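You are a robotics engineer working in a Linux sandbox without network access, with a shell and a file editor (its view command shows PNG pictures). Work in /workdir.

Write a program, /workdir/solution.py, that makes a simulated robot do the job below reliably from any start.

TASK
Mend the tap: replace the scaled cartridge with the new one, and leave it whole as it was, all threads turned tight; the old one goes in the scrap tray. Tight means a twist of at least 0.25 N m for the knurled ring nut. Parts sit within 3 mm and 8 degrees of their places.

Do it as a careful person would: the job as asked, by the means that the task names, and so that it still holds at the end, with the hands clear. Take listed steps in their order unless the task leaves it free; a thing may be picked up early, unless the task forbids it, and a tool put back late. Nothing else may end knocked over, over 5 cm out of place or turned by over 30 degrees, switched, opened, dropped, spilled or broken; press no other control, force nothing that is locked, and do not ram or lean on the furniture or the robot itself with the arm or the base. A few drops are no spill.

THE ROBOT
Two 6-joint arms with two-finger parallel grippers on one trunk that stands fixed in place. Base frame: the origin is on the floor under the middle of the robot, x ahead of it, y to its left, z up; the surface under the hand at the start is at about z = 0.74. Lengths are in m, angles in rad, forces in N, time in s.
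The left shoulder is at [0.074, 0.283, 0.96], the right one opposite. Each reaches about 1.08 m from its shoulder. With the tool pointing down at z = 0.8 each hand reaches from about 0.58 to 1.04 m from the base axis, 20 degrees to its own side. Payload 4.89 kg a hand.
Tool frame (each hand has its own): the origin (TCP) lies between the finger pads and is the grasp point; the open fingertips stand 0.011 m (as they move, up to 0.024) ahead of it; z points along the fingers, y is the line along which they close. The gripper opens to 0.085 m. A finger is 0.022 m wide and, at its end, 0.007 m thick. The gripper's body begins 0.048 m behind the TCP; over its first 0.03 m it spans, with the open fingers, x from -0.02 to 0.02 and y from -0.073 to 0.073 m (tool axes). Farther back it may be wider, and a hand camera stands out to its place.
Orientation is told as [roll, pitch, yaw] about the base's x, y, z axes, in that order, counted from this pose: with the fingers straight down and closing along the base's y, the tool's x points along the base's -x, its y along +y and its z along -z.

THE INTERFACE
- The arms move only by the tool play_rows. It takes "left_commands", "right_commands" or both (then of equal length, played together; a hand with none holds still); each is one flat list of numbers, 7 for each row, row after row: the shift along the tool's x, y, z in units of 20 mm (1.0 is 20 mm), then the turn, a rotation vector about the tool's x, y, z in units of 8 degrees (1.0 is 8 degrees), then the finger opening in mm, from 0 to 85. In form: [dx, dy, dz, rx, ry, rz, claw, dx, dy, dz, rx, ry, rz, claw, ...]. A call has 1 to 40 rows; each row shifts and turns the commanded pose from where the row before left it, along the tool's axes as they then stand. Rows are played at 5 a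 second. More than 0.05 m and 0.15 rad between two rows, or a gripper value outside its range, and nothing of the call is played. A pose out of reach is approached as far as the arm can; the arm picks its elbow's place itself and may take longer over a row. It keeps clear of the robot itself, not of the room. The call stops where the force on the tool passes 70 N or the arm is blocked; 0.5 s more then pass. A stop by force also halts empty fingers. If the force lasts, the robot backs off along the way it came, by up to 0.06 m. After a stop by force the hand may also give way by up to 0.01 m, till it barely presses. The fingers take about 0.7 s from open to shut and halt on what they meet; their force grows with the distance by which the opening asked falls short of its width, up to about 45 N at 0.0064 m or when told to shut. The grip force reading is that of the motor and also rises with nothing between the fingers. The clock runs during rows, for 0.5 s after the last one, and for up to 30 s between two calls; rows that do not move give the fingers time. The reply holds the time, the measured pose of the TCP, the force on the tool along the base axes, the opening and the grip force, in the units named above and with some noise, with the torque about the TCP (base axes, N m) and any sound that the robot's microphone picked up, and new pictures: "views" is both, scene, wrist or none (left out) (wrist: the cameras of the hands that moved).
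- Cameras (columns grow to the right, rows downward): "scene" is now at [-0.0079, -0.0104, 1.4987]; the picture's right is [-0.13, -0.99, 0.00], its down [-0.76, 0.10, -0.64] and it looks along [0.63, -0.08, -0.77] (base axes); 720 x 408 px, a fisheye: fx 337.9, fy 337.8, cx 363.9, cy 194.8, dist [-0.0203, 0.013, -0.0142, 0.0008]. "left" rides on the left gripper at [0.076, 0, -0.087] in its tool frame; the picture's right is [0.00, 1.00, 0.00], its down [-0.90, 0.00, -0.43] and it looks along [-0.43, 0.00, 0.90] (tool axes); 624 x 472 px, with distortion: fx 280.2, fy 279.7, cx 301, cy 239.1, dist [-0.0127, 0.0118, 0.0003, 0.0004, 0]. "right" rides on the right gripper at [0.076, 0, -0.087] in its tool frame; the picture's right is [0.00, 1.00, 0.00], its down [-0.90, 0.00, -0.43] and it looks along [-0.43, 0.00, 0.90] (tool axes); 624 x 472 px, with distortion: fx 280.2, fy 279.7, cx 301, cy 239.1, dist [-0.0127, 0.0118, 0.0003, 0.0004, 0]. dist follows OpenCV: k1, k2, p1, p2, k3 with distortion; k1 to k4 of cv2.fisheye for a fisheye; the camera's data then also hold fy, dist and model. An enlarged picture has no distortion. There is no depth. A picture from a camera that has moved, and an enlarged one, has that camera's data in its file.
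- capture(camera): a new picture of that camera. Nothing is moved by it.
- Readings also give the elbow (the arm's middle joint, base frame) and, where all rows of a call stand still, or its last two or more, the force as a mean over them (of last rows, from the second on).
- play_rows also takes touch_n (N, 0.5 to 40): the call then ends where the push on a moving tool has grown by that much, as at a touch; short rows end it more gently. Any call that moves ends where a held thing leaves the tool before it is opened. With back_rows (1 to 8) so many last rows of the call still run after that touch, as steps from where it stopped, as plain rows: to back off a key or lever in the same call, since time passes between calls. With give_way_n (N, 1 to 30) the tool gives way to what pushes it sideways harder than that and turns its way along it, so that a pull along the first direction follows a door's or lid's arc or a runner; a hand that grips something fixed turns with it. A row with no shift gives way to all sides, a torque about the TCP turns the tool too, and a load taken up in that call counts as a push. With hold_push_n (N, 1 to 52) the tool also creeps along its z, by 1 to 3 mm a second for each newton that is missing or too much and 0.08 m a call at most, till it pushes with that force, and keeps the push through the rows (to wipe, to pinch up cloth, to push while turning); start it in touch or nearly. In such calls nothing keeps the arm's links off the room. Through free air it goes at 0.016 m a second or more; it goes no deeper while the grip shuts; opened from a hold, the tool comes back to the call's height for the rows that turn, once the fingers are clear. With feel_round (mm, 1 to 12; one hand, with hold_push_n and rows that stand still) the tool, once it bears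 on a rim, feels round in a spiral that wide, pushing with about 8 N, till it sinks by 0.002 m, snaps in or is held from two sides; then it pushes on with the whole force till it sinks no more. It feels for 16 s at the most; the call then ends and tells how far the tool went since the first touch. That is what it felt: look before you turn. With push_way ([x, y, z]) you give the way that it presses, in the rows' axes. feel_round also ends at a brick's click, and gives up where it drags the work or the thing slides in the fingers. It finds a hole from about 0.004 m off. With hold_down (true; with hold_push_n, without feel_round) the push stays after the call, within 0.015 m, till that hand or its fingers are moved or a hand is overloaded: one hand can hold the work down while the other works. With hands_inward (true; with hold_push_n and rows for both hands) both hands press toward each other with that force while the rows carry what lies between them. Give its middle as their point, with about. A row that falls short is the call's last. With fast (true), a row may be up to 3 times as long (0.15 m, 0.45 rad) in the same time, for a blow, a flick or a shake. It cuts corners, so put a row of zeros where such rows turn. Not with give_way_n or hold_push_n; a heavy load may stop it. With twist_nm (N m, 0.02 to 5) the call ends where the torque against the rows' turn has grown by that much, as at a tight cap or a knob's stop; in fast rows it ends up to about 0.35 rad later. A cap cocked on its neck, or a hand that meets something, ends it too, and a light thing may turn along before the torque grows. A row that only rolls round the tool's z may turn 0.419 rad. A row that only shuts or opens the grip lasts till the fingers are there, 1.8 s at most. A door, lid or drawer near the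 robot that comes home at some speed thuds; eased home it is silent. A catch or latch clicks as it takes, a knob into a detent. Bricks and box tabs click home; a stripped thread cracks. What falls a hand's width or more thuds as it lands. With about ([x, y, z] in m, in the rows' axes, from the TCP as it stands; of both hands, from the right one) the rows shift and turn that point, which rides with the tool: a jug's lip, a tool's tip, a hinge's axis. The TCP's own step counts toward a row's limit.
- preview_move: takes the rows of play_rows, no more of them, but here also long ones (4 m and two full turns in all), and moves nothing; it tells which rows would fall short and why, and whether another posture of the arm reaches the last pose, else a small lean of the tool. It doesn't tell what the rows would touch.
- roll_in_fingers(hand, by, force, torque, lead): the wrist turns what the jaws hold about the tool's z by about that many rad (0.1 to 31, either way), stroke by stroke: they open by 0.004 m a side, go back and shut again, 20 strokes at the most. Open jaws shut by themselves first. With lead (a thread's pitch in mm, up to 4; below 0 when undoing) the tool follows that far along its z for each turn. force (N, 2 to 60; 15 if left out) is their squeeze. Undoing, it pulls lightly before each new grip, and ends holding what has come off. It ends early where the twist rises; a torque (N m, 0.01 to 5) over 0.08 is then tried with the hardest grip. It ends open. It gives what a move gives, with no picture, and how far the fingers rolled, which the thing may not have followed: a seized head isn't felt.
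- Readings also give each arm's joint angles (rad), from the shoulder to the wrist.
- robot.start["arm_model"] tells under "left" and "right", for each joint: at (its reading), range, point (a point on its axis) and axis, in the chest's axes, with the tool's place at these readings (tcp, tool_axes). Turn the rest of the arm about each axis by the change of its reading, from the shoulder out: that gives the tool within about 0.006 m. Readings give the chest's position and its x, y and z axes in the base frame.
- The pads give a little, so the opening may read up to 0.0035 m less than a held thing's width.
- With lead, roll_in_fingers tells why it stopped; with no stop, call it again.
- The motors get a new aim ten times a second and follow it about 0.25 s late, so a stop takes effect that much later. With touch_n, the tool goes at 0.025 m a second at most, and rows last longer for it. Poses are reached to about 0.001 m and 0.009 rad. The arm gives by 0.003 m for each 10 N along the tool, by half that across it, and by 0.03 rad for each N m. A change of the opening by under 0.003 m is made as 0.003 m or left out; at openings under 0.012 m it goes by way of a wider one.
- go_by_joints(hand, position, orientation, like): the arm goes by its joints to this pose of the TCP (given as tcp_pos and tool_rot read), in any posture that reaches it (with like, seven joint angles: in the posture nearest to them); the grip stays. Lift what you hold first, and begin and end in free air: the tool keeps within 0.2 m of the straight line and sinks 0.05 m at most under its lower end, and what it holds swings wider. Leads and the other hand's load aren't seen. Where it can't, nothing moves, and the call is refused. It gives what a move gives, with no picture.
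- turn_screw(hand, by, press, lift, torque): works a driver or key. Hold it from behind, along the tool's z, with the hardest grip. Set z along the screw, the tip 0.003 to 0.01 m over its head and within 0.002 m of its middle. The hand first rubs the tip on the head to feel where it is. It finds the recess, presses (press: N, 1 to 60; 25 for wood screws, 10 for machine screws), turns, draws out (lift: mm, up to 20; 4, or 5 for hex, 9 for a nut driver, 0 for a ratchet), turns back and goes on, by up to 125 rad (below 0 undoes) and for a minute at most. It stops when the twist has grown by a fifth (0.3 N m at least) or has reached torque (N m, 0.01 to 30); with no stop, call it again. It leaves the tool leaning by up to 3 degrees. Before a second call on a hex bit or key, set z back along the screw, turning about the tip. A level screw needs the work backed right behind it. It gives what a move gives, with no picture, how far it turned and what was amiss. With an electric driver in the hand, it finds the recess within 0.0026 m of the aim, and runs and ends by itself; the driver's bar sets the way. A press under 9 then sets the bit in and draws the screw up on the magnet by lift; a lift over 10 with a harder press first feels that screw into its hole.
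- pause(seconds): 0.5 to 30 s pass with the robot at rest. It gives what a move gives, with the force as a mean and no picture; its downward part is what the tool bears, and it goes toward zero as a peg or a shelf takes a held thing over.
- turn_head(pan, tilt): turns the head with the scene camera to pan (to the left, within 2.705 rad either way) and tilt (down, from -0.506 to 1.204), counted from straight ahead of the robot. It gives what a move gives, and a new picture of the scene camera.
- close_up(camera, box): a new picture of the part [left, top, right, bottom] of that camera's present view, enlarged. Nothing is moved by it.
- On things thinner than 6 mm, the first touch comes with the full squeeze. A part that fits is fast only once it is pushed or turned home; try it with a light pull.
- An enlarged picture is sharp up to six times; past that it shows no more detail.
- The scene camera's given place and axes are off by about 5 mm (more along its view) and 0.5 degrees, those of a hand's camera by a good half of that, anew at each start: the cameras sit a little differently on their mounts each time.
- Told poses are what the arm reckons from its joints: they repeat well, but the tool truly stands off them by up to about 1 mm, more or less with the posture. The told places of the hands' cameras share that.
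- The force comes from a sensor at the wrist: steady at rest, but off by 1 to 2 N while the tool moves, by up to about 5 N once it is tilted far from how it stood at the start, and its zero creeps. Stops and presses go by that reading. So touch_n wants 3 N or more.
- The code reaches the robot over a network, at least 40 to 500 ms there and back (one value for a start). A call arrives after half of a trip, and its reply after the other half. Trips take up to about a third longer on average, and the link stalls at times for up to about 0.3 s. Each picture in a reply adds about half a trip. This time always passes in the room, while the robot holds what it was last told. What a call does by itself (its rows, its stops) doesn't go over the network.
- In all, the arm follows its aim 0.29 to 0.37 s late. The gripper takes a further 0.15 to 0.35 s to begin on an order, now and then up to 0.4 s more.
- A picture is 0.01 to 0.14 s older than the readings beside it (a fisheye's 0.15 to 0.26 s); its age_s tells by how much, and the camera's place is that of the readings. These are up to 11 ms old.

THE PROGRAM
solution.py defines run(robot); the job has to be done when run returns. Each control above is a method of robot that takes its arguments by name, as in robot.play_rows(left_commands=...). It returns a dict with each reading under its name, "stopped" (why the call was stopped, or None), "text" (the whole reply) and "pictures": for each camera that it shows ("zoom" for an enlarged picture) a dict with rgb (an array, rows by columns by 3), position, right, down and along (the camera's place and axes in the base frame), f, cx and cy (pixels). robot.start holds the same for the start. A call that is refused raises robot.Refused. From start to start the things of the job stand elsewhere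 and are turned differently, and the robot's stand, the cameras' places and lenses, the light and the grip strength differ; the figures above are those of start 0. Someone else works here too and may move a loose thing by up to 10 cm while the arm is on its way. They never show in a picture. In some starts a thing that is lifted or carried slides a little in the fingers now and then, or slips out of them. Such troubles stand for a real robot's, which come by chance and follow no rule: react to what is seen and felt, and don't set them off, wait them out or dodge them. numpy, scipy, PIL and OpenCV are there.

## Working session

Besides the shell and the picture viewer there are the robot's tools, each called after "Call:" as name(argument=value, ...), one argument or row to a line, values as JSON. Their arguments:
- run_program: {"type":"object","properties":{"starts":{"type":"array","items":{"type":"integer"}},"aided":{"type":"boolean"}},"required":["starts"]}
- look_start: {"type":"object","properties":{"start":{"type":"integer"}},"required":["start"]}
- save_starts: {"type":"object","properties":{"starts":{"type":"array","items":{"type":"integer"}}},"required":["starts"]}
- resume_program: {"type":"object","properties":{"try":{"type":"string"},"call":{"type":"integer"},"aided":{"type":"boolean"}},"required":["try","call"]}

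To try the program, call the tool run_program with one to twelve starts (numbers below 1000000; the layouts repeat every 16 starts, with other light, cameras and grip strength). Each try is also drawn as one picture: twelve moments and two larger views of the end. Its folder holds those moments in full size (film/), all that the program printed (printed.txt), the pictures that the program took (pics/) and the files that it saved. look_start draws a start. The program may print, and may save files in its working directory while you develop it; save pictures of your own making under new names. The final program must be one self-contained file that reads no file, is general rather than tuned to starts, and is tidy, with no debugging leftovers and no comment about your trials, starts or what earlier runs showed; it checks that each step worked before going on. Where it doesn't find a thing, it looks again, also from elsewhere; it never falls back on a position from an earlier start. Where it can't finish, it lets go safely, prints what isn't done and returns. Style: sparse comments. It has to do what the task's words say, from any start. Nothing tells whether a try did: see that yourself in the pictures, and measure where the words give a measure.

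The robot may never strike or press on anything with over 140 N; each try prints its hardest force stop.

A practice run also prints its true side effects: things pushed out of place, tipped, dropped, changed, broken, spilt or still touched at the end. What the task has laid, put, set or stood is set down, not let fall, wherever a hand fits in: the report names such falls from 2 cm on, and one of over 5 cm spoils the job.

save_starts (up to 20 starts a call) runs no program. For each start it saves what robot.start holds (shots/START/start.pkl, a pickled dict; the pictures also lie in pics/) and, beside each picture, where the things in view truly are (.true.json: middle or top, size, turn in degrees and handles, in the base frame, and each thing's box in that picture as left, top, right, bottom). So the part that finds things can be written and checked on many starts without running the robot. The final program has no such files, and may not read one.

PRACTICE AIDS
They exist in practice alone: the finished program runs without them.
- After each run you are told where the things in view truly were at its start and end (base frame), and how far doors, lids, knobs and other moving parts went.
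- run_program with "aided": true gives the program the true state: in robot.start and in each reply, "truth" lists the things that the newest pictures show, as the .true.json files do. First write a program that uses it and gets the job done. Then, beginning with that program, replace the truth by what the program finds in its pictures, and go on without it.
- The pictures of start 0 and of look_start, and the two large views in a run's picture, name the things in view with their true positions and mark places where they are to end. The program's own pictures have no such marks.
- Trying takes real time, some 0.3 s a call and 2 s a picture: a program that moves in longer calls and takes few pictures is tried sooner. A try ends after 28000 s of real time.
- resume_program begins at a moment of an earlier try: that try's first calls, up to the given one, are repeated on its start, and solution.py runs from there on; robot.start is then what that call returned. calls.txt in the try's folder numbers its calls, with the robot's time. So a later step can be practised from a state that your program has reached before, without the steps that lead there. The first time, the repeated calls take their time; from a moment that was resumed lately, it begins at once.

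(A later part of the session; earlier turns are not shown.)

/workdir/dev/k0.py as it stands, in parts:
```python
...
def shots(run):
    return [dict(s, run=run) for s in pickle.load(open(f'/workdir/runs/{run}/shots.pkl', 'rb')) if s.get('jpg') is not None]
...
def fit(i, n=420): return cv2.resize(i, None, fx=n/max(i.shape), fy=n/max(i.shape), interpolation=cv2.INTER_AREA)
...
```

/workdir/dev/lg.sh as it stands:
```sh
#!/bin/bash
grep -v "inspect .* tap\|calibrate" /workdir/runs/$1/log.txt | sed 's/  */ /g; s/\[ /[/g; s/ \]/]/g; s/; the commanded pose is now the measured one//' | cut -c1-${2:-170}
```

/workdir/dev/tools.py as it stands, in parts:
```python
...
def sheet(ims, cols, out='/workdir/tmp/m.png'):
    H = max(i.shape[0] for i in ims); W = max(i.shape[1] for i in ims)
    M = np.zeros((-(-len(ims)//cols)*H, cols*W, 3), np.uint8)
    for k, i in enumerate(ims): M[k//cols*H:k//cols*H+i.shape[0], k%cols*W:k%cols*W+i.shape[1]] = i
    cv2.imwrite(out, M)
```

```bash
cd /workdir; dev/lg.sh 036_start62 150 | grep -A12 "DROP old" | grep -v likely | sed 's/^\[\([0-9]*\) [0-9]*s\]/\1/'; dev/lg.sh 036_start62 150 | awk -F'[[ ]' '$2>=125 && $2<=215' | grep "choose\|PRINT\|inspect"; awk '$1>=157 && $1<=159 || $1>=182 && $1<=183' runs/036_start62/rows.txt | cut -c1-150; awk '$1>=132 && $1<=139' runs/036_start65/rows.txt | cut -c1-110;  awk '$1>=126 && $1<=135' runs/036_start62/rows.txt | cut -c1-110
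```

```text
340 DROP old cartridge [770.3 -55.3 941.3]
341 PRINT Setback: the old cartridge slipped out of the fingers
350 == seek old cartridge
355 look_for old cartridge [830. -115.] 0.14 (0.14) est [828.4 -19.5 754.9] tilt 85 true [0.618, -0.103, 0.757] -139.0 90 
364 look_for old cartridge [630. -100.] 0.35 (0.35) est [639.3 -125.4 756.7] tilt 90 true [0.618, -0.103, 0.757] -139.0 90 
364 == scrap old cartridge
364 choose_grip old cartridge right [632.7 -117.9 767.4] yaw 131 tilt 30 0.02 
368 inspect right old cartridge 0.39 est [639.6 -125.7 757.2] tilt 90 true [0.618, -0.103, 0.757] -139.0 90 
368 choose_grip old cartridge right [633. -118.2 767.8] yaw 131 tilt 30 0.02 
376 glance right scrap tray 0.57 err [-0.7 1.1 25.9] yaw 90.4 tilt 0.7/0 off [-1.2 3.7 -0.1] 
377 check_load right 0.54 seen [-14.2 -0.1 -3.7] [134.5 46.3 76.4] held [-14. 0. -4.2] [133.6 46.1 77.5] est [750.8 -261.6 831.1] tilt 90 true 
379 lower right 0.2 at [745.2 -254.9 771.8] 
[125 240s] choose_grip dome left [876.9 25. 797.1] yaw -150 tilt 16 0.02 
[134 253s] inspect left dome 0.51 est [878. 25.3 809.3] tilt 179 true [0.879, 0.025, 0.789] 152.0 180 
[134 253s] choose_grip dome left [878.2 25.3 797.5] yaw -150 tilt 1 0.02 
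[134 253s] PRINT Setback: the left arm finds no clear way
[151 282s] choose_grip dome left [878.2 25.5 796.9] yaw 180 tilt 1 0.02 
[156 293s] inspect left dome 0.53 est [878.1 25.8 809.3] tilt 180 true [0.879, 0.025, 0.789] 152.0 180 
[156 293s] choose_grip dome left [878.1 25.7 797.5] yaw 179 tilt 0 0.02 
[159 300s] PRINT Setback: the fingers met something on their way to the dome
[175 328s] choose_grip dome left [878.1 25.6 797.1] yaw 60 tilt 1 0.02 
[180 345s] inspect left dome 0.48 est [878.2 25.8 809.2] tilt 179 true [0.879, 0.025, 0.789] 152.0 180 
[180 345s] choose_grip dome left [878.2 25.9 798.8] yaw -150 tilt 15 0.02 
[183 357s] PRINT Setback: the fingers met something on their way to the dome
[200 386s] choose_grip dome left [878.1 25.6 796.9] yaw 60 tilt 1 0.02 
[206 403s] inspect left dome 0.46 est [878.1 25.7 809.3] tilt 179 true [0.879, 0.025, 0.789] 152.0 180 
[206 403s] choose_grip dome left [878.1 25.8 801.4] yaw -91 tilt 44 0.02 
157 294.7 take_off/pick left n=1 claw=75 [0.8784,0.0258,0.8637] [0.002,0.002,3.136] [0.4,-0.2,-0.7] [0.02,0.07,0.0] 0.0751 0.0 other [-0.2, 0.9, -1.1]
158 295.7 take_off/pick left n=1 claw=75 [0.8778,0.0264,0.8646] [0.002,0.003,3.136] [0.2,0.1,-0.5] [-0.01,0.02,0.01] 0.0751 0.0 other [-0.4, 0.8, -1.2
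159 299.5 take_off/pick left n=14 claw=75 [0.8783,0.0261,0.8017] [0.007,0.004,3.134] [-0.4,0.7,1.0] [-0.06,0.0,-0.03] 0.0751 0.1 other [0.0, 0.7, -1.5
182 353.3 take_off/pick left n=1 claw=75 [0.863,0.0168,0.8634] [-0.007,0.276,-2.623] [0.1,-0.1,0.8] [0.02,0.04,0.02] 0.0751 0.0 other [0.1, 0.6, -1.9]
183 356.6 take_off/pick left n=14 claw=75 [0.8748,0.0235,0.8133] [-0.007,0.27,-2.623] [-0.2,-0.2,1.6] [0.01,0.02,0.01] 0.0751 0.1 other [0.1, 0.7, -1.
132 248.6 take_off/park left n=3 claw=63 [0.8338,0.0105,0.9616] [0.0,0.0,0.077] [0.0,0.2,0.0] [-0.02,0.01,-0.0
133 249.5 take_off/park left n=1 claw=63 [0.8338,0.0105,0.9616] [0.0,0.0,0.077] [0.0,0.0,-0.1] [0.0,0.0,-0.02]
134 250.9 take_off/park left n=1 claw=50 [0.8338,0.0105,0.9616] [0.0,0.0,0.077] [-0.3,-0.1,0.0] [0.02,-0.04,-0
135 251.8 persist/back_out left n=1 claw=50 [0.8338,0.0105,0.9616] [0.0,0.0,0.077] [0.0,0.1,0.0] [-0.02,-0.02,
136 253.2 persist/back_out left n=1 claw=62 [0.8338,0.0105,0.9616] [0.0,0.0,0.077] [-0.2,0.0,0.1] [-0.01,-0.04
137 254.2 persist/back_out left n=1 claw=62 [0.8347,0.0101,0.9756] [0.0,0.0,0.077] [-0.7,0.3,0.0] [-0.07,-0.07
138 255.1 persist/back_out left n=1 claw=62 [0.8346,0.0102,0.9754] [0.0,0.0,0.077] [-0.6,0.3,-0.1] [-0.06,-0.0
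139 256.7 persist/back_out left n=1 claw=74 [0.8346,0.0102,0.9755] [0.0,0.0,0.077] [-0.6,0.3,0.0] [-0.06,-0.08
126 243.2 pick/inspect right n=9 claw=85 [0.6905,-0.4107,1.1998] [0.0,-0.264,1.134] [0.8,0.7,-1.7] [-0.06,0.06
127 244.2 pick/inspect right n=1 claw=85 [0.6906,-0.4107,1.1995] [0.0,-0.262,1.132] [0.7,0.8,-1.6] [-0.07,0.04
128 245.1 pick/inspect right n=1 claw=85 [0.6905,-0.4107,1.1996] [0.0,-0.262,1.132] [0.8,1.1,-1.3] [-0.11,0.07
129 248.7 pick/inspect left n=13 claw=75 [0.8786,0.0259,0.8622] [0.004,0.0,0.002] [0.1,0.4,-0.7] [-0.05,0.02,0
130 249.7 pick/inspect left n=1 claw=75 [0.8769,0.0249,0.864] [0.002,0.0,0.0] [0.5,-0.2,-0.6] [0.03,0.08,0.01]
132 251.6 pick/inspect left n=2 claw=75 [0.8609,0.0338,0.8639] [0.002,0.0,-0.175] [0.3,-0.2,-0.8] [0.06,0.04,0
133 252.6 pick/inspect left n=1 claw=75 [0.8611,0.0338,0.8638] [0.002,0.0,-0.173] [0.3,-0.4,-0.9] [0.08,0.04,-
135 254.1 persist/back_out left n=1 claw=75 [0.8611,0.0338,0.8638] [0.002,0.0,-0.173] [0.2,-0.1,-0.6] [0.04,0.
```

```bash
cd /workdir; ls runs/036_start62/film; awk '$1==159 || $1==183 || $1==209 || $1==210' runs/036_start62/rows.txt | cut -c1-220; python - <<'EOF'
import sys; sys.path.insert(0,'dev')
from k0 import *
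S={s['n']:s for s in shots('036_start62')}
ims=[fit(cv2.imdecode(S[n]['jpg'],1)[...,::-1],420) for n in (156,180)]
import glob
f=sorted(glob.glob('runs/036_start62/film/*'))[3]; ims.append(fit(cv2.imread(f),640)); sheet(ims,3)
EOF
```

```text
00_0s.png
01_35s.png
02_71s.png
03_125s.png
04_180s.png
05_257s.png
06_371s.png
07_514s.png
08_709s.png
09_835s.png
10_980s.png
11_1115s.png
159 299.5 take_off/pick left n=14 claw=75 [0.8783,0.0261,0.8017] [0.007,0.004,3.134] [-0.4,0.7,1.0] [-0.06,0.0,-0.03] 0.0751 0.1 other [0.0, 0.7, -1.5] stopped in row 14 (left hand):
183 356.6 take_off/pick left n=14 claw=75 [0.8748,0.0235,0.8133] [-0.007,0.27,-2.623] [-0.2,-0.2,1.6] [0.01,0.02,0.01] 0.0751 0.1 other [0.1, 0.7, -1.6] stopped in row 13 (left hand):
209 414.1 take_off/pick left n=14 claw=75 [0.8783,0.0262,0.8014] [-0.002,-0.771,-1.581] [1.3,0.6,-2.4] [-0.29,0.19,-0.12] 0.0751 0.4 other [0.1, 0.5, -1.2] None
210 415.6 take_off/pick left n=1 claw=50 [0.8777,0.0257,0.8011] [-0.002,-0.771,-1.581] [0.1,-0.2,-3.4] [-0.31,0.06,0.0] 0.0556 22.1 other [0.0, 0.6, -1.4] None
```

View /workdir/tmp/m.png

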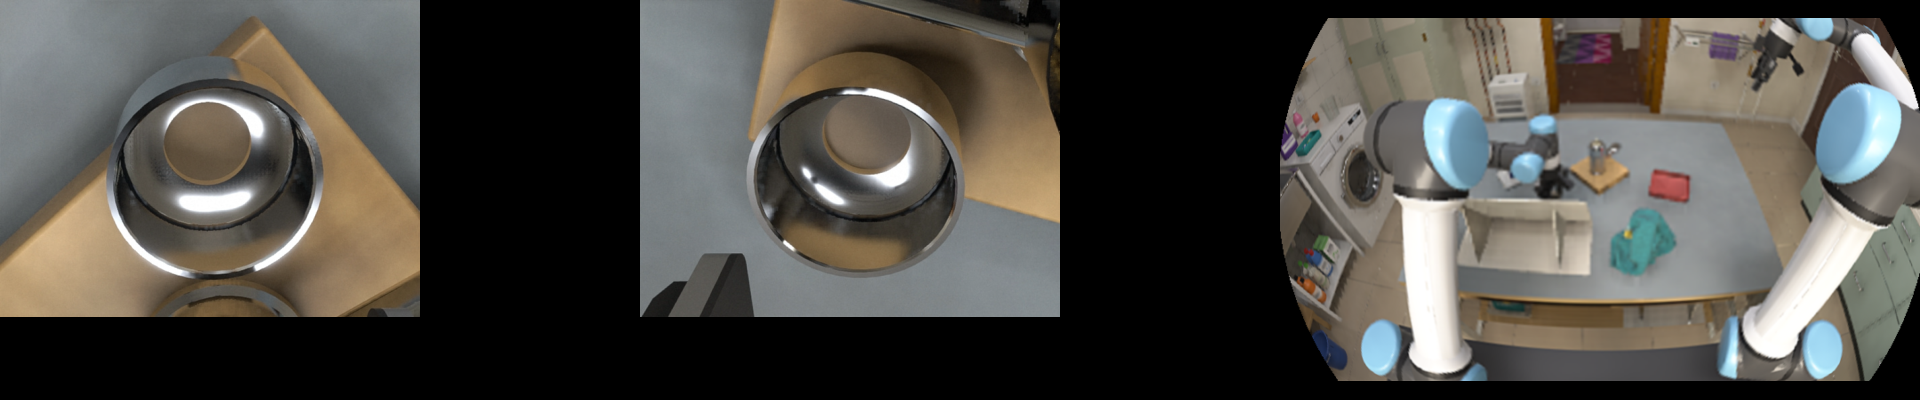

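```bash
cd /workdir && ls dev dev/src tmp | head -120 && wc -l dev/src/* && cat dev/src/1_geometry.py dev/src/2_vision.py
```

```text
dev:
aided1.py
build.sh
e10.py
e11.py
e12.py
ends.py
g1.py
g2.py
g3.py
g4.py
g5.py
g6.py
g7.py
g8.py
h1.py
h2.py
harness.py
k0.py
k1.py
k2.py
k3.py
k4.py
k5.py
k6.py
k7.py
k8.py
k9.py
lay.py
lg.sh
lib0.py
m0.py
m1.py
mock.py
mont.py
pr.sh
src
state.py
sub.py
sum.sh
tools.py
v0.py
vis.py

dev/src:
1_geometry.py
2_vision.py
3_arm.py
4_bench.py
5_job.py

tmp:
a.txt
b.txt
drop.py
hook.py
m.png
m1.png
m2.png
most.py
sol.py
sol0.py
  195 dev/src/1_geometry.py
  155 dev/src/2_vision.py
  165 dev/src/3_arm.py
  382 dev/src/4_bench.py
  472 dev/src/5_job.py
 1369 total
"""Replaces the cartridge of a mixer tap: lever, dome, ring nut and cartridge come off, and go back in reverse order."""
import copy
from contextlib import suppress
from functools import lru_cache
from itertools import product, repeat

import cv2
import numpy as np
from scipy import ndimage
from scipy.spatial import cKDTree
from scipy.spatial.distance import cdist
from scipy.spatial.transform import Rotation

MM = 0.001
DEG = np.pi / 180
UP = np.array([0.0, 0.0, 1.0])
TABLE = 0.74
norm = np.linalg.norm


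class Setback(Exception):
    """A step did not work out."""


# Geometry

def turn(x=0.0, y=0.0, z=0.0):
    return cv2.Rodrigues(np.array([x, y, z], float))[0]


def wrap(angle):
    return (angle + np.pi) % (2 * np.pi) - np.pi


def heading(way):
    return np.arctan2(way[1], way[0])


def fan(limit, step):
    """Angles to both sides of zero, the smallest first; limit and step in degrees."""
    return np.array([a * DEG for a in sorted(range(-limit, limit + 1, step), key=abs) if a > -180])


class Pose:
    def __init__(self, p=(0, 0, 0), R=np.eye(3)):
        self.p, self.R = np.array(p, float), R

    def __mul__(self, other):
        return Pose(self(other.p), self.R @ other.R)

    def __call__(self, points):
        return np.asarray(points) @ self.R.T + self.p

    def __add__(self, shift):
        return Pose(self.p + shift, self.R)

    def screwed(self, rise=0.0, angle=0.0):
        return self * Pose(rise * UP, turn(z=angle))

    @property
    def inv(self):
        return Pose(-self.p @ self.R, self.R.T)

    @property
    def rotvec(self):
        return Rotation.from_matrix(self.R).as_rotvec()

    @property
    def tilt(self):
        return np.arccos(np.clip(self.R[2, 2], -1, 1))

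    @property
    def lean(self):
        side = np.array([-self.R[1, 2], self.R[0, 2], 0])
        return side / (norm(side) + 1e-12) * self.tilt

    @property
    def yaw(self):
        return np.arctan2(self.R[1, 0] - self.R[0, 1], self.R[0, 0] + self.R[1, 1])


def standing(place, z, yaw):
    return Pose([place[0], place[1], z], turn(z=yaw))


class Shape:
    """A solid of tubes and boxes, given in mm, and the edges by which it shows in a picture."""

    def __init__(self, tubes=(), boxes=(), rims=(), walls=(), lines=(), step=2.0):
        self.tubes = np.reshape(tubes, (-1, 4)) * MM
        self.boxes = np.reshape([np.hstack(box) for box in boxes], (-1, 7)) * ([MM] * 3 + [MM / 2] * 3 + [DEG])
        self.walls, self.step = np.reshape(walls, (-1, 3)) * MM, step * MM
        edges = [self.line(*np.multiply(ends, MM)) for corners in lines for ends in zip(corners, corners[1:])]
        for r, z, *middle in rims:
            a = np.linspace(0, 2 * np.pi, max(16, int(2 * np.pi * r / step)), endpoint=False)
            out = np.c_[np.cos(a), np.sin(a), 0 * a]
            edges.append(np.c_[(r * out + [*(middle or (0, 0)), z]) * MM, np.cross(UP, out)])
        self.edges = np.vstack(edges)

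    def line(self, a, b):
        n = max(2, int(norm(b - a) / self.step))
        return np.c_[a + np.outer((np.arange(n) + 0.5) / n, b - a), np.tile((b - a) / norm(b - a), (n, 1))]

    @property
    def points(self):
        return self.edges[::5, :3]

    def topped(self, other, z):
        both = copy.copy(self)
        both.tubes = np.vstack([self.tubes, other.tubes * [0, 1, 1, 1] + [0, 0, z, z]])
        both.boxes = np.vstack([self.boxes, other.boxes + [0, 0, z, 0, 0, 0, 0]])
        both.walls = np.vstack([self.walls, other.walls + [0, z, z]])
        edges = np.vstack([self.edges, other.edges + [0, 0, z, 0, 0, 0]])
        both.edges = edges[both.distance(edges[:, :3]) > -MM]
        return both

    def beyond(self, P):
        """For each tube and box, how far the points lie beyond its faces."""
        x, y, z = np.moveaxis(P, -1, 0).astype(np.float32, order='C')
        r = np.sqrt(x * x + y * y)
        for r0, r1, z0, z1 in self.tubes.tolist():
            yield np.array([np.maximum((r0 or -1) - r, r - r1), np.maximum(z0 - z, z - z1)])
        for x0, y0, z0, dx, dy, dz, slope in np.float32(self.boxes):
            c, s, u, w = np.cos(slope), np.sin(slope), x - x0, z - z0
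            yield np.array([abs(c * u + s * w) - dx, abs(y - y0) - dy, abs(c * w - s * u) - dz])

    def distance(self, P):
        return np.min([norm(np.maximum(g, 0), axis=0) + np.minimum(g.max(0), 0) for g in self.beyond(P)], 0)

    def hides(self, P, eye):
        rays = (eye - P) / norm(eye - P, axis=1)[:, None]
        reach = np.arange(1, 30) ** 1.3 * self.step / 2
        return np.min([g.max(0) for g in self.beyond(P + reach[:, None, None] * rays)], (0, 1)) < -0.2 * self.step

    def outline(self, pose, eye, most=2000):
        """Points on the edges that show from the eye, and the edges' directions there."""
        eye, edges = pose.inv(eye), [self.edges]
        for (r, z0, z1), side in product(self.walls, (-1, 1)):
            if norm(eye[:2]) > 1.3 * r:
                out = r * turn(z=heading(eye) + side * np.arccos(r / norm(eye[:2])))[:, 0]
                edges.append(self.line(out + z0 * UP, out + z1 * UP))
        edges = np.vstack(edges)
        P, T = np.hsplit(edges[::len(edges) // most + 1], 2)
        seen = ~self.hides(P, eye) & (norm(np.cross(T, eye - P), axis=1) > 0.3 * norm(eye - P, axis=1))
        return pose(P[seen]), T[seen] @ pose.R.T


def rectangle(x0, x1, y, z):
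    return [(x0, y, z), (x1, y, z), (x1, -y, z), (x0, -y, z), (x0, y, z)]


def mirrored(*lines):
    return [[(x, side * y, z) for x, y, z in line] for line in lines for side in (-1, 1)]


def pan(x, y, z, corner):
    boxes, lines = [((0, 0, 2), (2 * x, 2 * y, 4), 0)], []
    for s in (-1, 1):
        boxes += [((s * (x - 1), 0, z / 2), (2, 2 * y, z), 0), ((0, s * (y - 1), z / 2), (2 * x, 2, z), 0)]
        lines += [[(s * x, corner - y, z), (s * x, y - corner, z)], [(corner - x, s * y, z), (x - corner, s * y, z)]]
    return Shape(boxes=boxes, lines=lines, step=4)


# Each shape stands on its origin; x runs along the spout, the lever's arm or the cartridge's lug.
TAP = Shape(
    tubes=[(0, 32, 25, 29), (0, 27.5, 25, 100), (18, 27.5, 100, 112), (18, 21, 112, 125)],
    boxes=[((10, 0, 12.5), (150, 160, 25), 0), ((65, 0, 83), (92, 28, 16), 8)],
    rims=[(32, 27), (27.5, 112)], walls=[(27.5, 30, 112)],
    lines=[rectangle(-65, 85, 80, 25), rectangle(-65, 85, 80, 0)], step=3)
LEVER = Shape(
    tubes=[(0, 23.5, 1, 21), (0, 21.8, 0, 23), (0, 13, 23, 25.6)], boxes=[((53, 0, 23.7), (67, 20.6, 6), 8)],
    rims=[(22.4, 0), (23.4, 1.2), (23.5, 21.4), (21.7, 23.4)] + 3 * [(2.52, 26.6, 5.3, 4.03), (2.52, 26.6, 5.3, -4.03)],
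    walls=[(23.6, 1, 21)], lines=[rectangle(-4.8, 4.8, 4.8, 0)]
    + mirrored(*[[(23, 10.1, z), (x, 10.1, z + 8.8), (x, 0, z + 8.8)] for x, z in ((86.4, 16.3), (84.6, 21.9))]))
DOME = Shape(
    tubes=[(25.5, 27.5, 0, 29), (23.5, 26, 29, 32), (20, 24, 32, 34.5), (13.4, 21, 34.5, 36.5)],
    rims=[(27.5, 0), (25.5, 0), (27.5, 29.1), (13.5, 37.1)], walls=[(27.5, 0, 29)])
NUT = Shape(
    tubes=[(21.2, 24, 0, 24), (12.8, 23, 22, 25.4)],
    rims=[(24.1, 0.4), (21.8, 0), (24.3, 24), (22.9, 25.6), (12.8, 25.6), (12.8, 21.7)], walls=[(24.4, 1, 24)])
CARTRIDGE = Shape(
    tubes=[(0, 17.5, 0, 36.4), (0, 12.3, 36, 45.6)], boxes=[((0, 0, 55), (8.6, 8.6, 18), 0), ((19, 0, 26), (3, 6.8, 16), 0)],
    rims=[(17.3, 0.7), (16.9, 36.4), (12.5, 36.4), (12.5, 45.2)], walls=[(17.5, 1, 36), (12.5, 37, 45)],
    lines=[rectangle(-4.3, 4.3, 4.3, 63.6), rectangle(-4.5, 4.5, 4.5, 46)]
    + mirrored([(4.4, 4.4, 46), (4.4, 4.4, 64)], [(-4.4, 4.4, 46), (-4.4, 4.4, 64)], [(17.3, 3.4, 18), (17.3, 3.4, 34)],
               [(20.3, 0, 34), (20.3, 3.4, 34), (20.3, 3.4, 18), (20.3, 0, 18)]), step=1.5)
DISH = pan(55, 55, 11, 10)
TRAY = pan(70, 60, 27, 12)
LEAFLET = Shape(
    boxes=[((0, 0, 1), (194, 420, 2), 0), ((18, 0, 133), (8, 420, 305), 30.2), ((-38, 0, 70), (90, 256, 140), 0)],
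    lines=mirrored([(96, 210, 2), (-97, 210, 2), (-97, 0, 2)], [(96, 210, 2), (-57, 210, 265), (-57, 0, 265)]), step=10)
FINGERS = Shape(
    boxes=[((0, 0, 63), (40, 146, 30), 0)],
    lines=mirrored([(11, 42.8, -8), (11, 42.8, 24)], [(-8, 42.8, -11), (8, 42.8, -11)], [(-11, 44, -8), (-11, 44, 25)],
                   [(-9.5, 43.8, -10.2), (-9.5, 48.8, -10.2)]), step=1)


# Pictures

CELL = 0.005
GRID = np.stack(np.meshgrid(np.arange(0.25, 1.3, CELL), np.arange(-0.8, 0.8, CELL), TABLE, indexing='ij'), -1)[:, :, 0]
WORK_AREA = (abs(GRID[..., 0] - 0.78) < 0.26) & (abs(GRID[..., 1]) < 0.52)


def lookup(plan, P):
    i, j = np.moveaxis(np.rint((P[..., :2] - GRID[0, 0, :2]) / CELL).astype(int), -1, 0)
    return plan[np.clip(i, 0, plan.shape[0] - 1), np.clip(j, 0, plan.shape[1] - 1)]


def peaks(plan, least, apart, most):
    places = []
    while plan.max() > least and len(places) < most:
        places.append(GRID.reshape(-1, 3)[plan.argmax()])
        plan = plan * (norm(GRID - places[-1], axis=2) > apart)
    return places


class View:
    """An undistorted picture, its camera and its edges."""

    def __init__(self, picture, correction=Pose()):
        self.rgb = np.ascontiguousarray(picture['rgb'])
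        self.f, self.middle = float(picture['f']), np.array([picture['cx'], picture['cy']])
        axes = Rotation.from_matrix(np.c_[picture['right'], picture['down'], picture['along']]).as_matrix()
        self.camera = Pose(picture['position'], axes) * correction
        self.size = np.array(self.rgb.shape[1::-1])
        smooth = cv2.GaussianBlur(self.rgb.astype(np.float32), (0, 0), 1.0)
        gx, gy = (cv2.Sobel(smooth, -1, *d, scale=1 / 8) for d in ((1, 0), (0, 1)))
        a, b = (gx * gx - gy * gy).mean(2), (2 * gx * gy).mean(2)
        slope, angle = np.hypot(a, b) ** 0.5, np.arctan2(b, a) / 2
        grain = max(0.35, np.percentile(slope, 30))
        dx, dy = ((100 * slope * g(angle)).astype(np.int16) for g in (np.cos, np.sin))
        v, u = np.nonzero(cv2.Canny(dx, dy, 250 * grain, 450 * grain, L2gradient=True))
        self.angle = angle[v, u]
        normal = np.c_[np.cos(self.angle), np.sin(self.angle)]
        before, here, after = (ndimage.map_coordinates(slope, (np.c_[u, v] + k * normal).T[::-1], order=1)
                               for k in (-1, 0, 1))
        peak = np.clip((after - before) / (2 * np.maximum(2 * here - before - after, 1e-3)), -1, 1)
        self.edges = np.c_[u, v] + peak[:, None] * normal
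        self.strength = here / (here + 0.22 * np.sqrt(smooth[v, u].mean(1) + 10))
        self.tree = cKDTree(self.key(self.edges, self.angle))

    @staticmethod
    def key(uv, angle):
        return np.c_[uv, 2.5 * np.cos(2 * angle), 2.5 * np.sin(2 * angle)]

    def project(self, P):
        Q = self.camera.inv(P)
        return self.middle + self.f * Q[..., :2] / np.maximum(Q[..., 2:], 1e-3)

    def shows(self, P):
        uv = self.project(P)
        return ((uv > 2) & (uv < self.size - 3)).all(-1)

    def plan(self, image, height=0.0):
        """The image as it falls on the grid, at a height over the table."""
        uv = self.project(GRID + height * UP).astype(np.float32)
        return cv2.remap(image.astype(np.float32), uv, None, cv2.INTER_LINEAR)

    @property
    def tint(self):
        """The colour of each pixel against that of the table, whatever its brightness."""
        tint = np.log(cv2.blur(self.rgb, (3, 3)) + np.float32(8))
        tint -= tint.mean(2, keepdims=True)
        return tint - np.median(self.plan(tint)[WORK_AREA & self.shows(GRID)], 0)

    def edge_distance(self, keep):
        u, v = np.clip(np.rint(self.edges[keep]), 0, self.size - 1).astype(int).T
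        empty = np.ones(self.rgb.shape[:2], np.uint8)
        empty[v, u] = 0
        return cv2.distanceTransform(empty, cv2.DIST_L2, 3)

    def normals(self, P, T):
        along = self.project(P + T * MM) - self.project(P)
        return np.arctan2(along[:, 0], -along[:, 1])

    def match(self, P, T, slack):
        """For each model point: the way across its edge, the miss along that way, and the quality of the match."""
        angle, depth = self.normals(P, T), self.camera.inv(P)[:, 2]
        d, i = self.tree.query(self.key(self.project(P), angle), k=4)
        quality = self.strength[i] * np.exp(-0.5 * d ** 2 / ((slack * self.f / depth) ** 2 + 0.7)[:, None])
        quality *= np.cos(self.angle[i] - angle[:, None]) ** 16
        found = self.edges[i[np.arange(len(P)), quality.argmax(1)]]
        rays = np.c_[(found - self.middle) / self.f, np.ones(len(P))] @ self.camera.R.T
        across = np.cross(P - self.camera.p, T)
        across /= norm(across, axis=1)[:, None] + 1e-12
        return across, (rays * across).sum(1) * depth, quality.max(1)

    @lru_cache(12)
    def nearness(self, blur):
        """For each of twelve directions, how near each pixel is to an edge that runs that way."""
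        maps = np.zeros((12, *self.rgb.shape[:2]), np.uint8)
        for k, least in product(range(12), (0.3, 0.65)):
            keep = (np.cos(2 * self.angle - k * np.pi / 6) > np.cos(30 * DEG)) & (self.strength > least)
            maps[k] += np.uint8(127 / (1 + np.minimum(self.edge_distance(keep) / blur, 9) ** 3))
        return maps

    def sweep(self, shape, pose, shifts, step):
        P, T = shape.outline(pose, self.camera.p, 200)
        bins = np.rint(self.normals(P, T) * 12 / np.pi).astype(int) % 12
        *across, depth = np.float32(self.camera.inv(P).T)[:, None] + np.float32(shifts @ self.camera.R).T[..., None]
        u, v = (np.clip(a * (self.f / depth) + float(c + 0.5), 0, int(n - 1)).astype(np.int32)
                for a, c, n in zip(across, self.middle, self.size))
        blur = 1.5 ** round(np.log(max(1.3, 0.8 * step * self.f / norm(pose.p - self.camera.p))) / np.log(1.5))
        return self.nearness(blur)[bins, v, u].mean(1)


def settle(views, shape, pose, spread, slack=1.5 * MM, axes=np.eye(3)):
    """Draws a pose onto the edges; gives the score and the pose. spread: how far it may shift and turn on each axis."""
    spread, moved = np.array(spread, float), np.zeros(6)
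    for k, width in enumerate(np.geomspace(slack, 0.2 * MM, 9)):
        if k % 4 == 0:
            outlines = [(view, *shape.outline(pose, view.camera.p)) for view in views]
            outlines = [(view, pose.inv(P)[view.shows(P)], (T @ pose.R)[view.shows(P)]) for view, P, T in outlines]
        if any(min(len(Q), len(view.edges)) < 30 for view, Q, _ in outlines):
            return 0.0, pose
        P = np.vstack([pose(Q) for _, Q, _ in outlines])
        matches = [view.match(pose(Q), T @ pose.R.T, width) for view, Q, T in outlines]
        across, miss, quality = map(np.concatenate, zip(*matches))
        J = np.c_[across @ axes, np.cross(P - pose.p, across) @ axes] * spread
        weighted = J.T * quality / (0.6 * MM) ** 2
        change = np.linalg.solve(weighted @ J + np.eye(6), weighted @ miss - moved)
        moved += change
        change *= spread
        pose = Pose(pose.p + axes @ change[:3], turn(*axes @ change[3:]) @ pose.R)
    return quality.mean(), pose


def search(views, shape, guesses, extent, step, spread, axes=np.eye(3), keep=4):
    """The best fit near any of the guessed poses. extent: how far to look along each axis."""
    grid = np.meshgrid(*[np.arange(-round(e / step), round(e / step) + 1) * step for e in extent])
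    shifts = np.reshape(grid, (3, -1)).T @ axes.T
    tries = []
    for guess in guesses:
        scores = sum(view.sweep(shape, guess, shifts, step) for view in views)
        for _ in range(2):
            shift = shifts[scores.argmax()]
            tries.append((scores.max(), guess + shift))
            scores[norm(shifts - shift, axis=1) < 1.5 * step] = 0
    tries.sort(key=lambda t: -t[0])
    return best(settle(views, shape, pose, spread, step, axes) for _, pose in tries[:keep])


def best(fits):
    return max(fits, key=lambda fit: fit[0], default=(0.0, None))


def cheapest(options):
    """Of pairs of a cost and a choice, the best few choices that are possible at all."""
    return [choice for cost, choice in sorted(options, key=lambda option: option[0])[:25] if cost < np.inf]
```

```bash
cd /workdir && cat dev/src/3_arm.py
```

```text
# Arms. A hand's pose has its origin at the TCP, z toward the wrist and the camera on the side of -x.

FLIP = np.array([-1.0, 1.0, -1.0])
CAMERA = Pose([-0.076, 0, 0.087], np.diag(FLIP) @ turn(y=-25.5 * DEG) @ turn(z=90 * DEG))
OPEN = 0.085


def fingertip(opening):
    """How far the fingertips stand ahead of the TCP."""
    return np.sqrt(0.0575 ** 2 - (0.037 - (OPEN - opening) / 2) ** 2) - 0.033


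def hand_spheres(opening):
    y, z = opening / 2 / MM, -fingertip(opening) / MM
    finger = [(-7, y + 4, z + 4, 4), (7, y + 4, z + 4, 4), (-6, y + 6, z + 18, 6), (6, y + 6, z + 18, 6),
              (0, y + 11, z + 42, 13), (0, 32 + y / 2, 55, 20), (0, 38, 85, 24)]
    body = [(0, 0, 80, 32), (0, 0, 115, 40), (0, 0, 155, 42), (0, 0, 195, 44), (-50, 0, 125, 24), (-82, 0, 99, 33)]
    return np.vstack([finger, np.multiply(finger, [1, -1, 1, 1]), body]) * MM


class Arm:
    def __init__(self, robot, name):
        self.robot, self.name, self.side = robot, name, 1 if name == 'left' else -1
        self.base = np.array([0.06, 0.42 * self.side, 0.96])
        self.rest = Pose([0.69, 0.41 * self.side, 1.2], turn(z=-65 * DEG * self.side) @ turn(y=-15 * DEG))
        lens = robot.start['pictures'][name]
        self.f, self.middle, self.size = lens['f'], np.array([lens['cx'], lens['cy']]), lens['rgb'].shape[1::-1]
        self.correction, self.snapped = Pose(), False
        self.read(robot.start)
        self.aim, self.claw = self.pose, OPEN
        self.load = self.held = self.mate = None

    def read(self, reply):
        R = Rotation.from_euler('xyz', reply[self.name + '_tool_rot']).as_matrix()
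        self.pose = Pose(reply[self.name + '_tcp_pos'], R)
        self.push, self.twist = reply[self.name + '_wrist_force'][2], reply[self.name + '_moment'][2]
        self.opening = reply[self.name + '_opening']
        self.snapped |= 'snap' in str(reply.get('heard'))
        if reply.get('stopped'):  # a stop ends the push of both hands
            self.aim = self.pose

    def posture(self, pose):
        """The arm's plane (out, left, up), the axis of the second wrist joint and the roll of the last one."""
        reach = pose(0.242 * UP) - self.base
        plane = turn(z=heading(reach) + self.side * np.arcsin(min(1, 0.134 / norm(reach[:2])))).T
        x, y, _ = plane[1] @ pose.R
        return plane, pose.R @ [y, -x, 0], np.arctan2(x, y)

    def links(self, pose):
        """The arm as spheres (x, y, z, radius), or None where the pose is out of reach."""
        (_, left, _), axis, roll = self.posture(pose)
        wrist, inward = pose(0.242 * UP), -0.134 * self.side * left
        end = wrist - 0.1 * axis / norm(axis) - inward
        span = norm(end - self.base)
        if not 0.2 < span < 0.811 or abs(roll) > 2.95 or norm(axis) < 0.35:
            return None
        way, along = (end - self.base) / span, (span ** 2 + 0.425 ** 2 - 0.392 ** 2) / (2 * span)
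        elbow = self.base + along * way + np.sqrt(0.425 ** 2 - along ** 2) * np.cross(way, left)
        runs = ((self.base + inward, elbow + inward, 9, 0.052), (elbow + inward, elbow, 3, 0.068),
                (elbow, end, 9, 0.043), (end, end + inward, 3, 0.06), (wrist, wrist, 1, 0.06))
        return np.vstack([np.linspace([*a, radius], [*b, radius], n) for a, b, n, radius in runs])

    def reaches(self, pose):
        return self.links(pose) is not None

    def spheres(self, pose, opening=None):
        links = self.links(pose)
        if links is None:
            return None
        hand = hand_spheres(self.opening if self.load else self.claw if opening is None else opening)
        if self.load:
            hand = np.vstack([hand, np.pad(self.held(self.load.shape.points[::2]), ((0, 0), (0, 1)))])
        return np.vstack([links, np.c_[pose(hand[:, :3]), hand[:, 3]]])

    def line(self, a, b, step):
        """Poses on the straight way from a to b, turning the way round that the wrist allows."""
        ends = []
        for pose in (a, b):
            plane, _, roll = self.posture(pose)
            wound = heading(plane[0]) + roll
            ends.append(np.r_[pose.p, pose.lean[:2], wound + wrap(pose.yaw - wound)])
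        change = ends[1] - ends[0]
        n = int(max(norm(change[:3]) / step, (norm(change[3:5]) + abs(change[5])) / 0.145)) + 1
        return [Pose(v[:3], turn(*v[3:5]) @ turn(z=v[5])) for v in np.linspace(*ends, n + 1)[1:]]

    def play(self, poses, **options):
        """Plays the poses as rows; tells whether a touch or twist that was asked for ended them."""
        while poses:
            rows, done = [], 40
            for pose in poses[:done]:
                step, self.aim = self.aim.inv * pose, pose
                rows += [*step.p * FLIP / 0.02, *step.rotvec * FLIP / (8 * DEG), self.claw / MM]
            reply = self.robot.play_rows(**{self.name + '_commands': np.round(rows, 6).tolist()}, **options)
            self.read(reply)
            self.mate.read(reply)
            stopped = reply['stopped']
            if 'hold_push_n' in options:
                self.aim = self.pose
            if self.load and self.opening < self.claw + 1.2 * MM:
                part, self.load = self.load, None
                part.pose = self.pose * self.held
                raise Setback(f'the {part.name} slipped out of the fingers')
            if stopped and 'left the tool' in stopped:  # also said of a thing that the fingertips only pressed on
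                done = np.argmin([norm(pose(CAMERA.p) - self.pose(CAMERA.p)) for pose in poses[:done]])
            elif stopped and ('asked' in stopped or 'feel_round' in options):
                return True
            elif stopped:
                raise Setback(f'the {self.name} arm was stopped: {stopped}')
            poses = poses[done:]
        return False

    def glide(self, goal, step=0.02, **options):
        return self.play(self.line(self.aim, goal, step), **options)

    def follow(self, poses):
        """Moves through free air and makes sure of arriving."""
        goal = poses[-1]
        self.play(poses)
        for tolerance in (0.6 * MM, 2 * MM, 3 * MM):
            miss = goal.inv * self.pose
            if norm(miss.p) < tolerance and norm(miss.rotvec) < 0.005 + 10 * tolerance:
                return
            self.aim = self.pose if norm(miss.rotvec) > 0.008 else Pose(self.pose.p, self.aim.R)
            self.glide(goal)
        self.aim = self.pose
        raise Setback(f'the {self.name} arm fell short of its goal')

    def roll(self, angle, rise=0.0, step=0.41, **options):
        shares = np.linspace(0, 1, int(abs(angle) / step) + 2)[1:]
        return self.play([self.aim.screwed(k * rise, k * angle) for k in shares], **options)

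    def press(self, force, lowest):
        """Presses down with the force, or until the TCP is that low."""
        for _ in range(4):
            if self.push < force - 3 and self.pose.p[2] > lowest:
                self.glide(self.aim + (self.push - force) / 2300 * UP, 0.0025)

    def ease(self):
        self.glide(self.aim + (self.pose.p[2] - self.aim.p[2]) * UP, 0.01)

    def grip(self, opening):
        self.claw = min(opening, OPEN)
        self.play([self.aim])

    def look(self, points, margin):
        """An enlarged picture that holds the points, with a margin round them."""
        Q = (self.pose * CAMERA).inv(points)
        depth = np.maximum(Q[:, 2:], 0.03)
        low, high = ((Q[:, :2] - margin) / depth).min(0), ((Q[:, :2] + margin) / depth).max(0)
        low = np.clip(self.middle + self.f * low, 0, np.subtract(self.size, 100))
        high = np.clip(self.middle + self.f * high, low + 100, self.size)
        reply = self.robot.close_up(camera=self.name, box=[int(v) for v in (*low, *high)])
        return View(reply['pictures']['zoom'], self.correction)

    def calibrate(self):
        """Finds how the camera sits on its mount from where it sees the open fingers."""
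        view = self.look(self.pose(FINGERS.points), 0.015)
        hand = Pose(self.pose.p, (view.camera * CAMERA.inv).R)
        score, seen = search([view], FINGERS, [hand], (0.008, 0.008, 0.012), MM,
                             [0.005] * 3 + [0.001, 0.001, 0.005], view.camera.R)
        if score > 0.4:
            self.correction = view.camera.inv * hand * seen.inv * view.camera
        return score > 0.4
```

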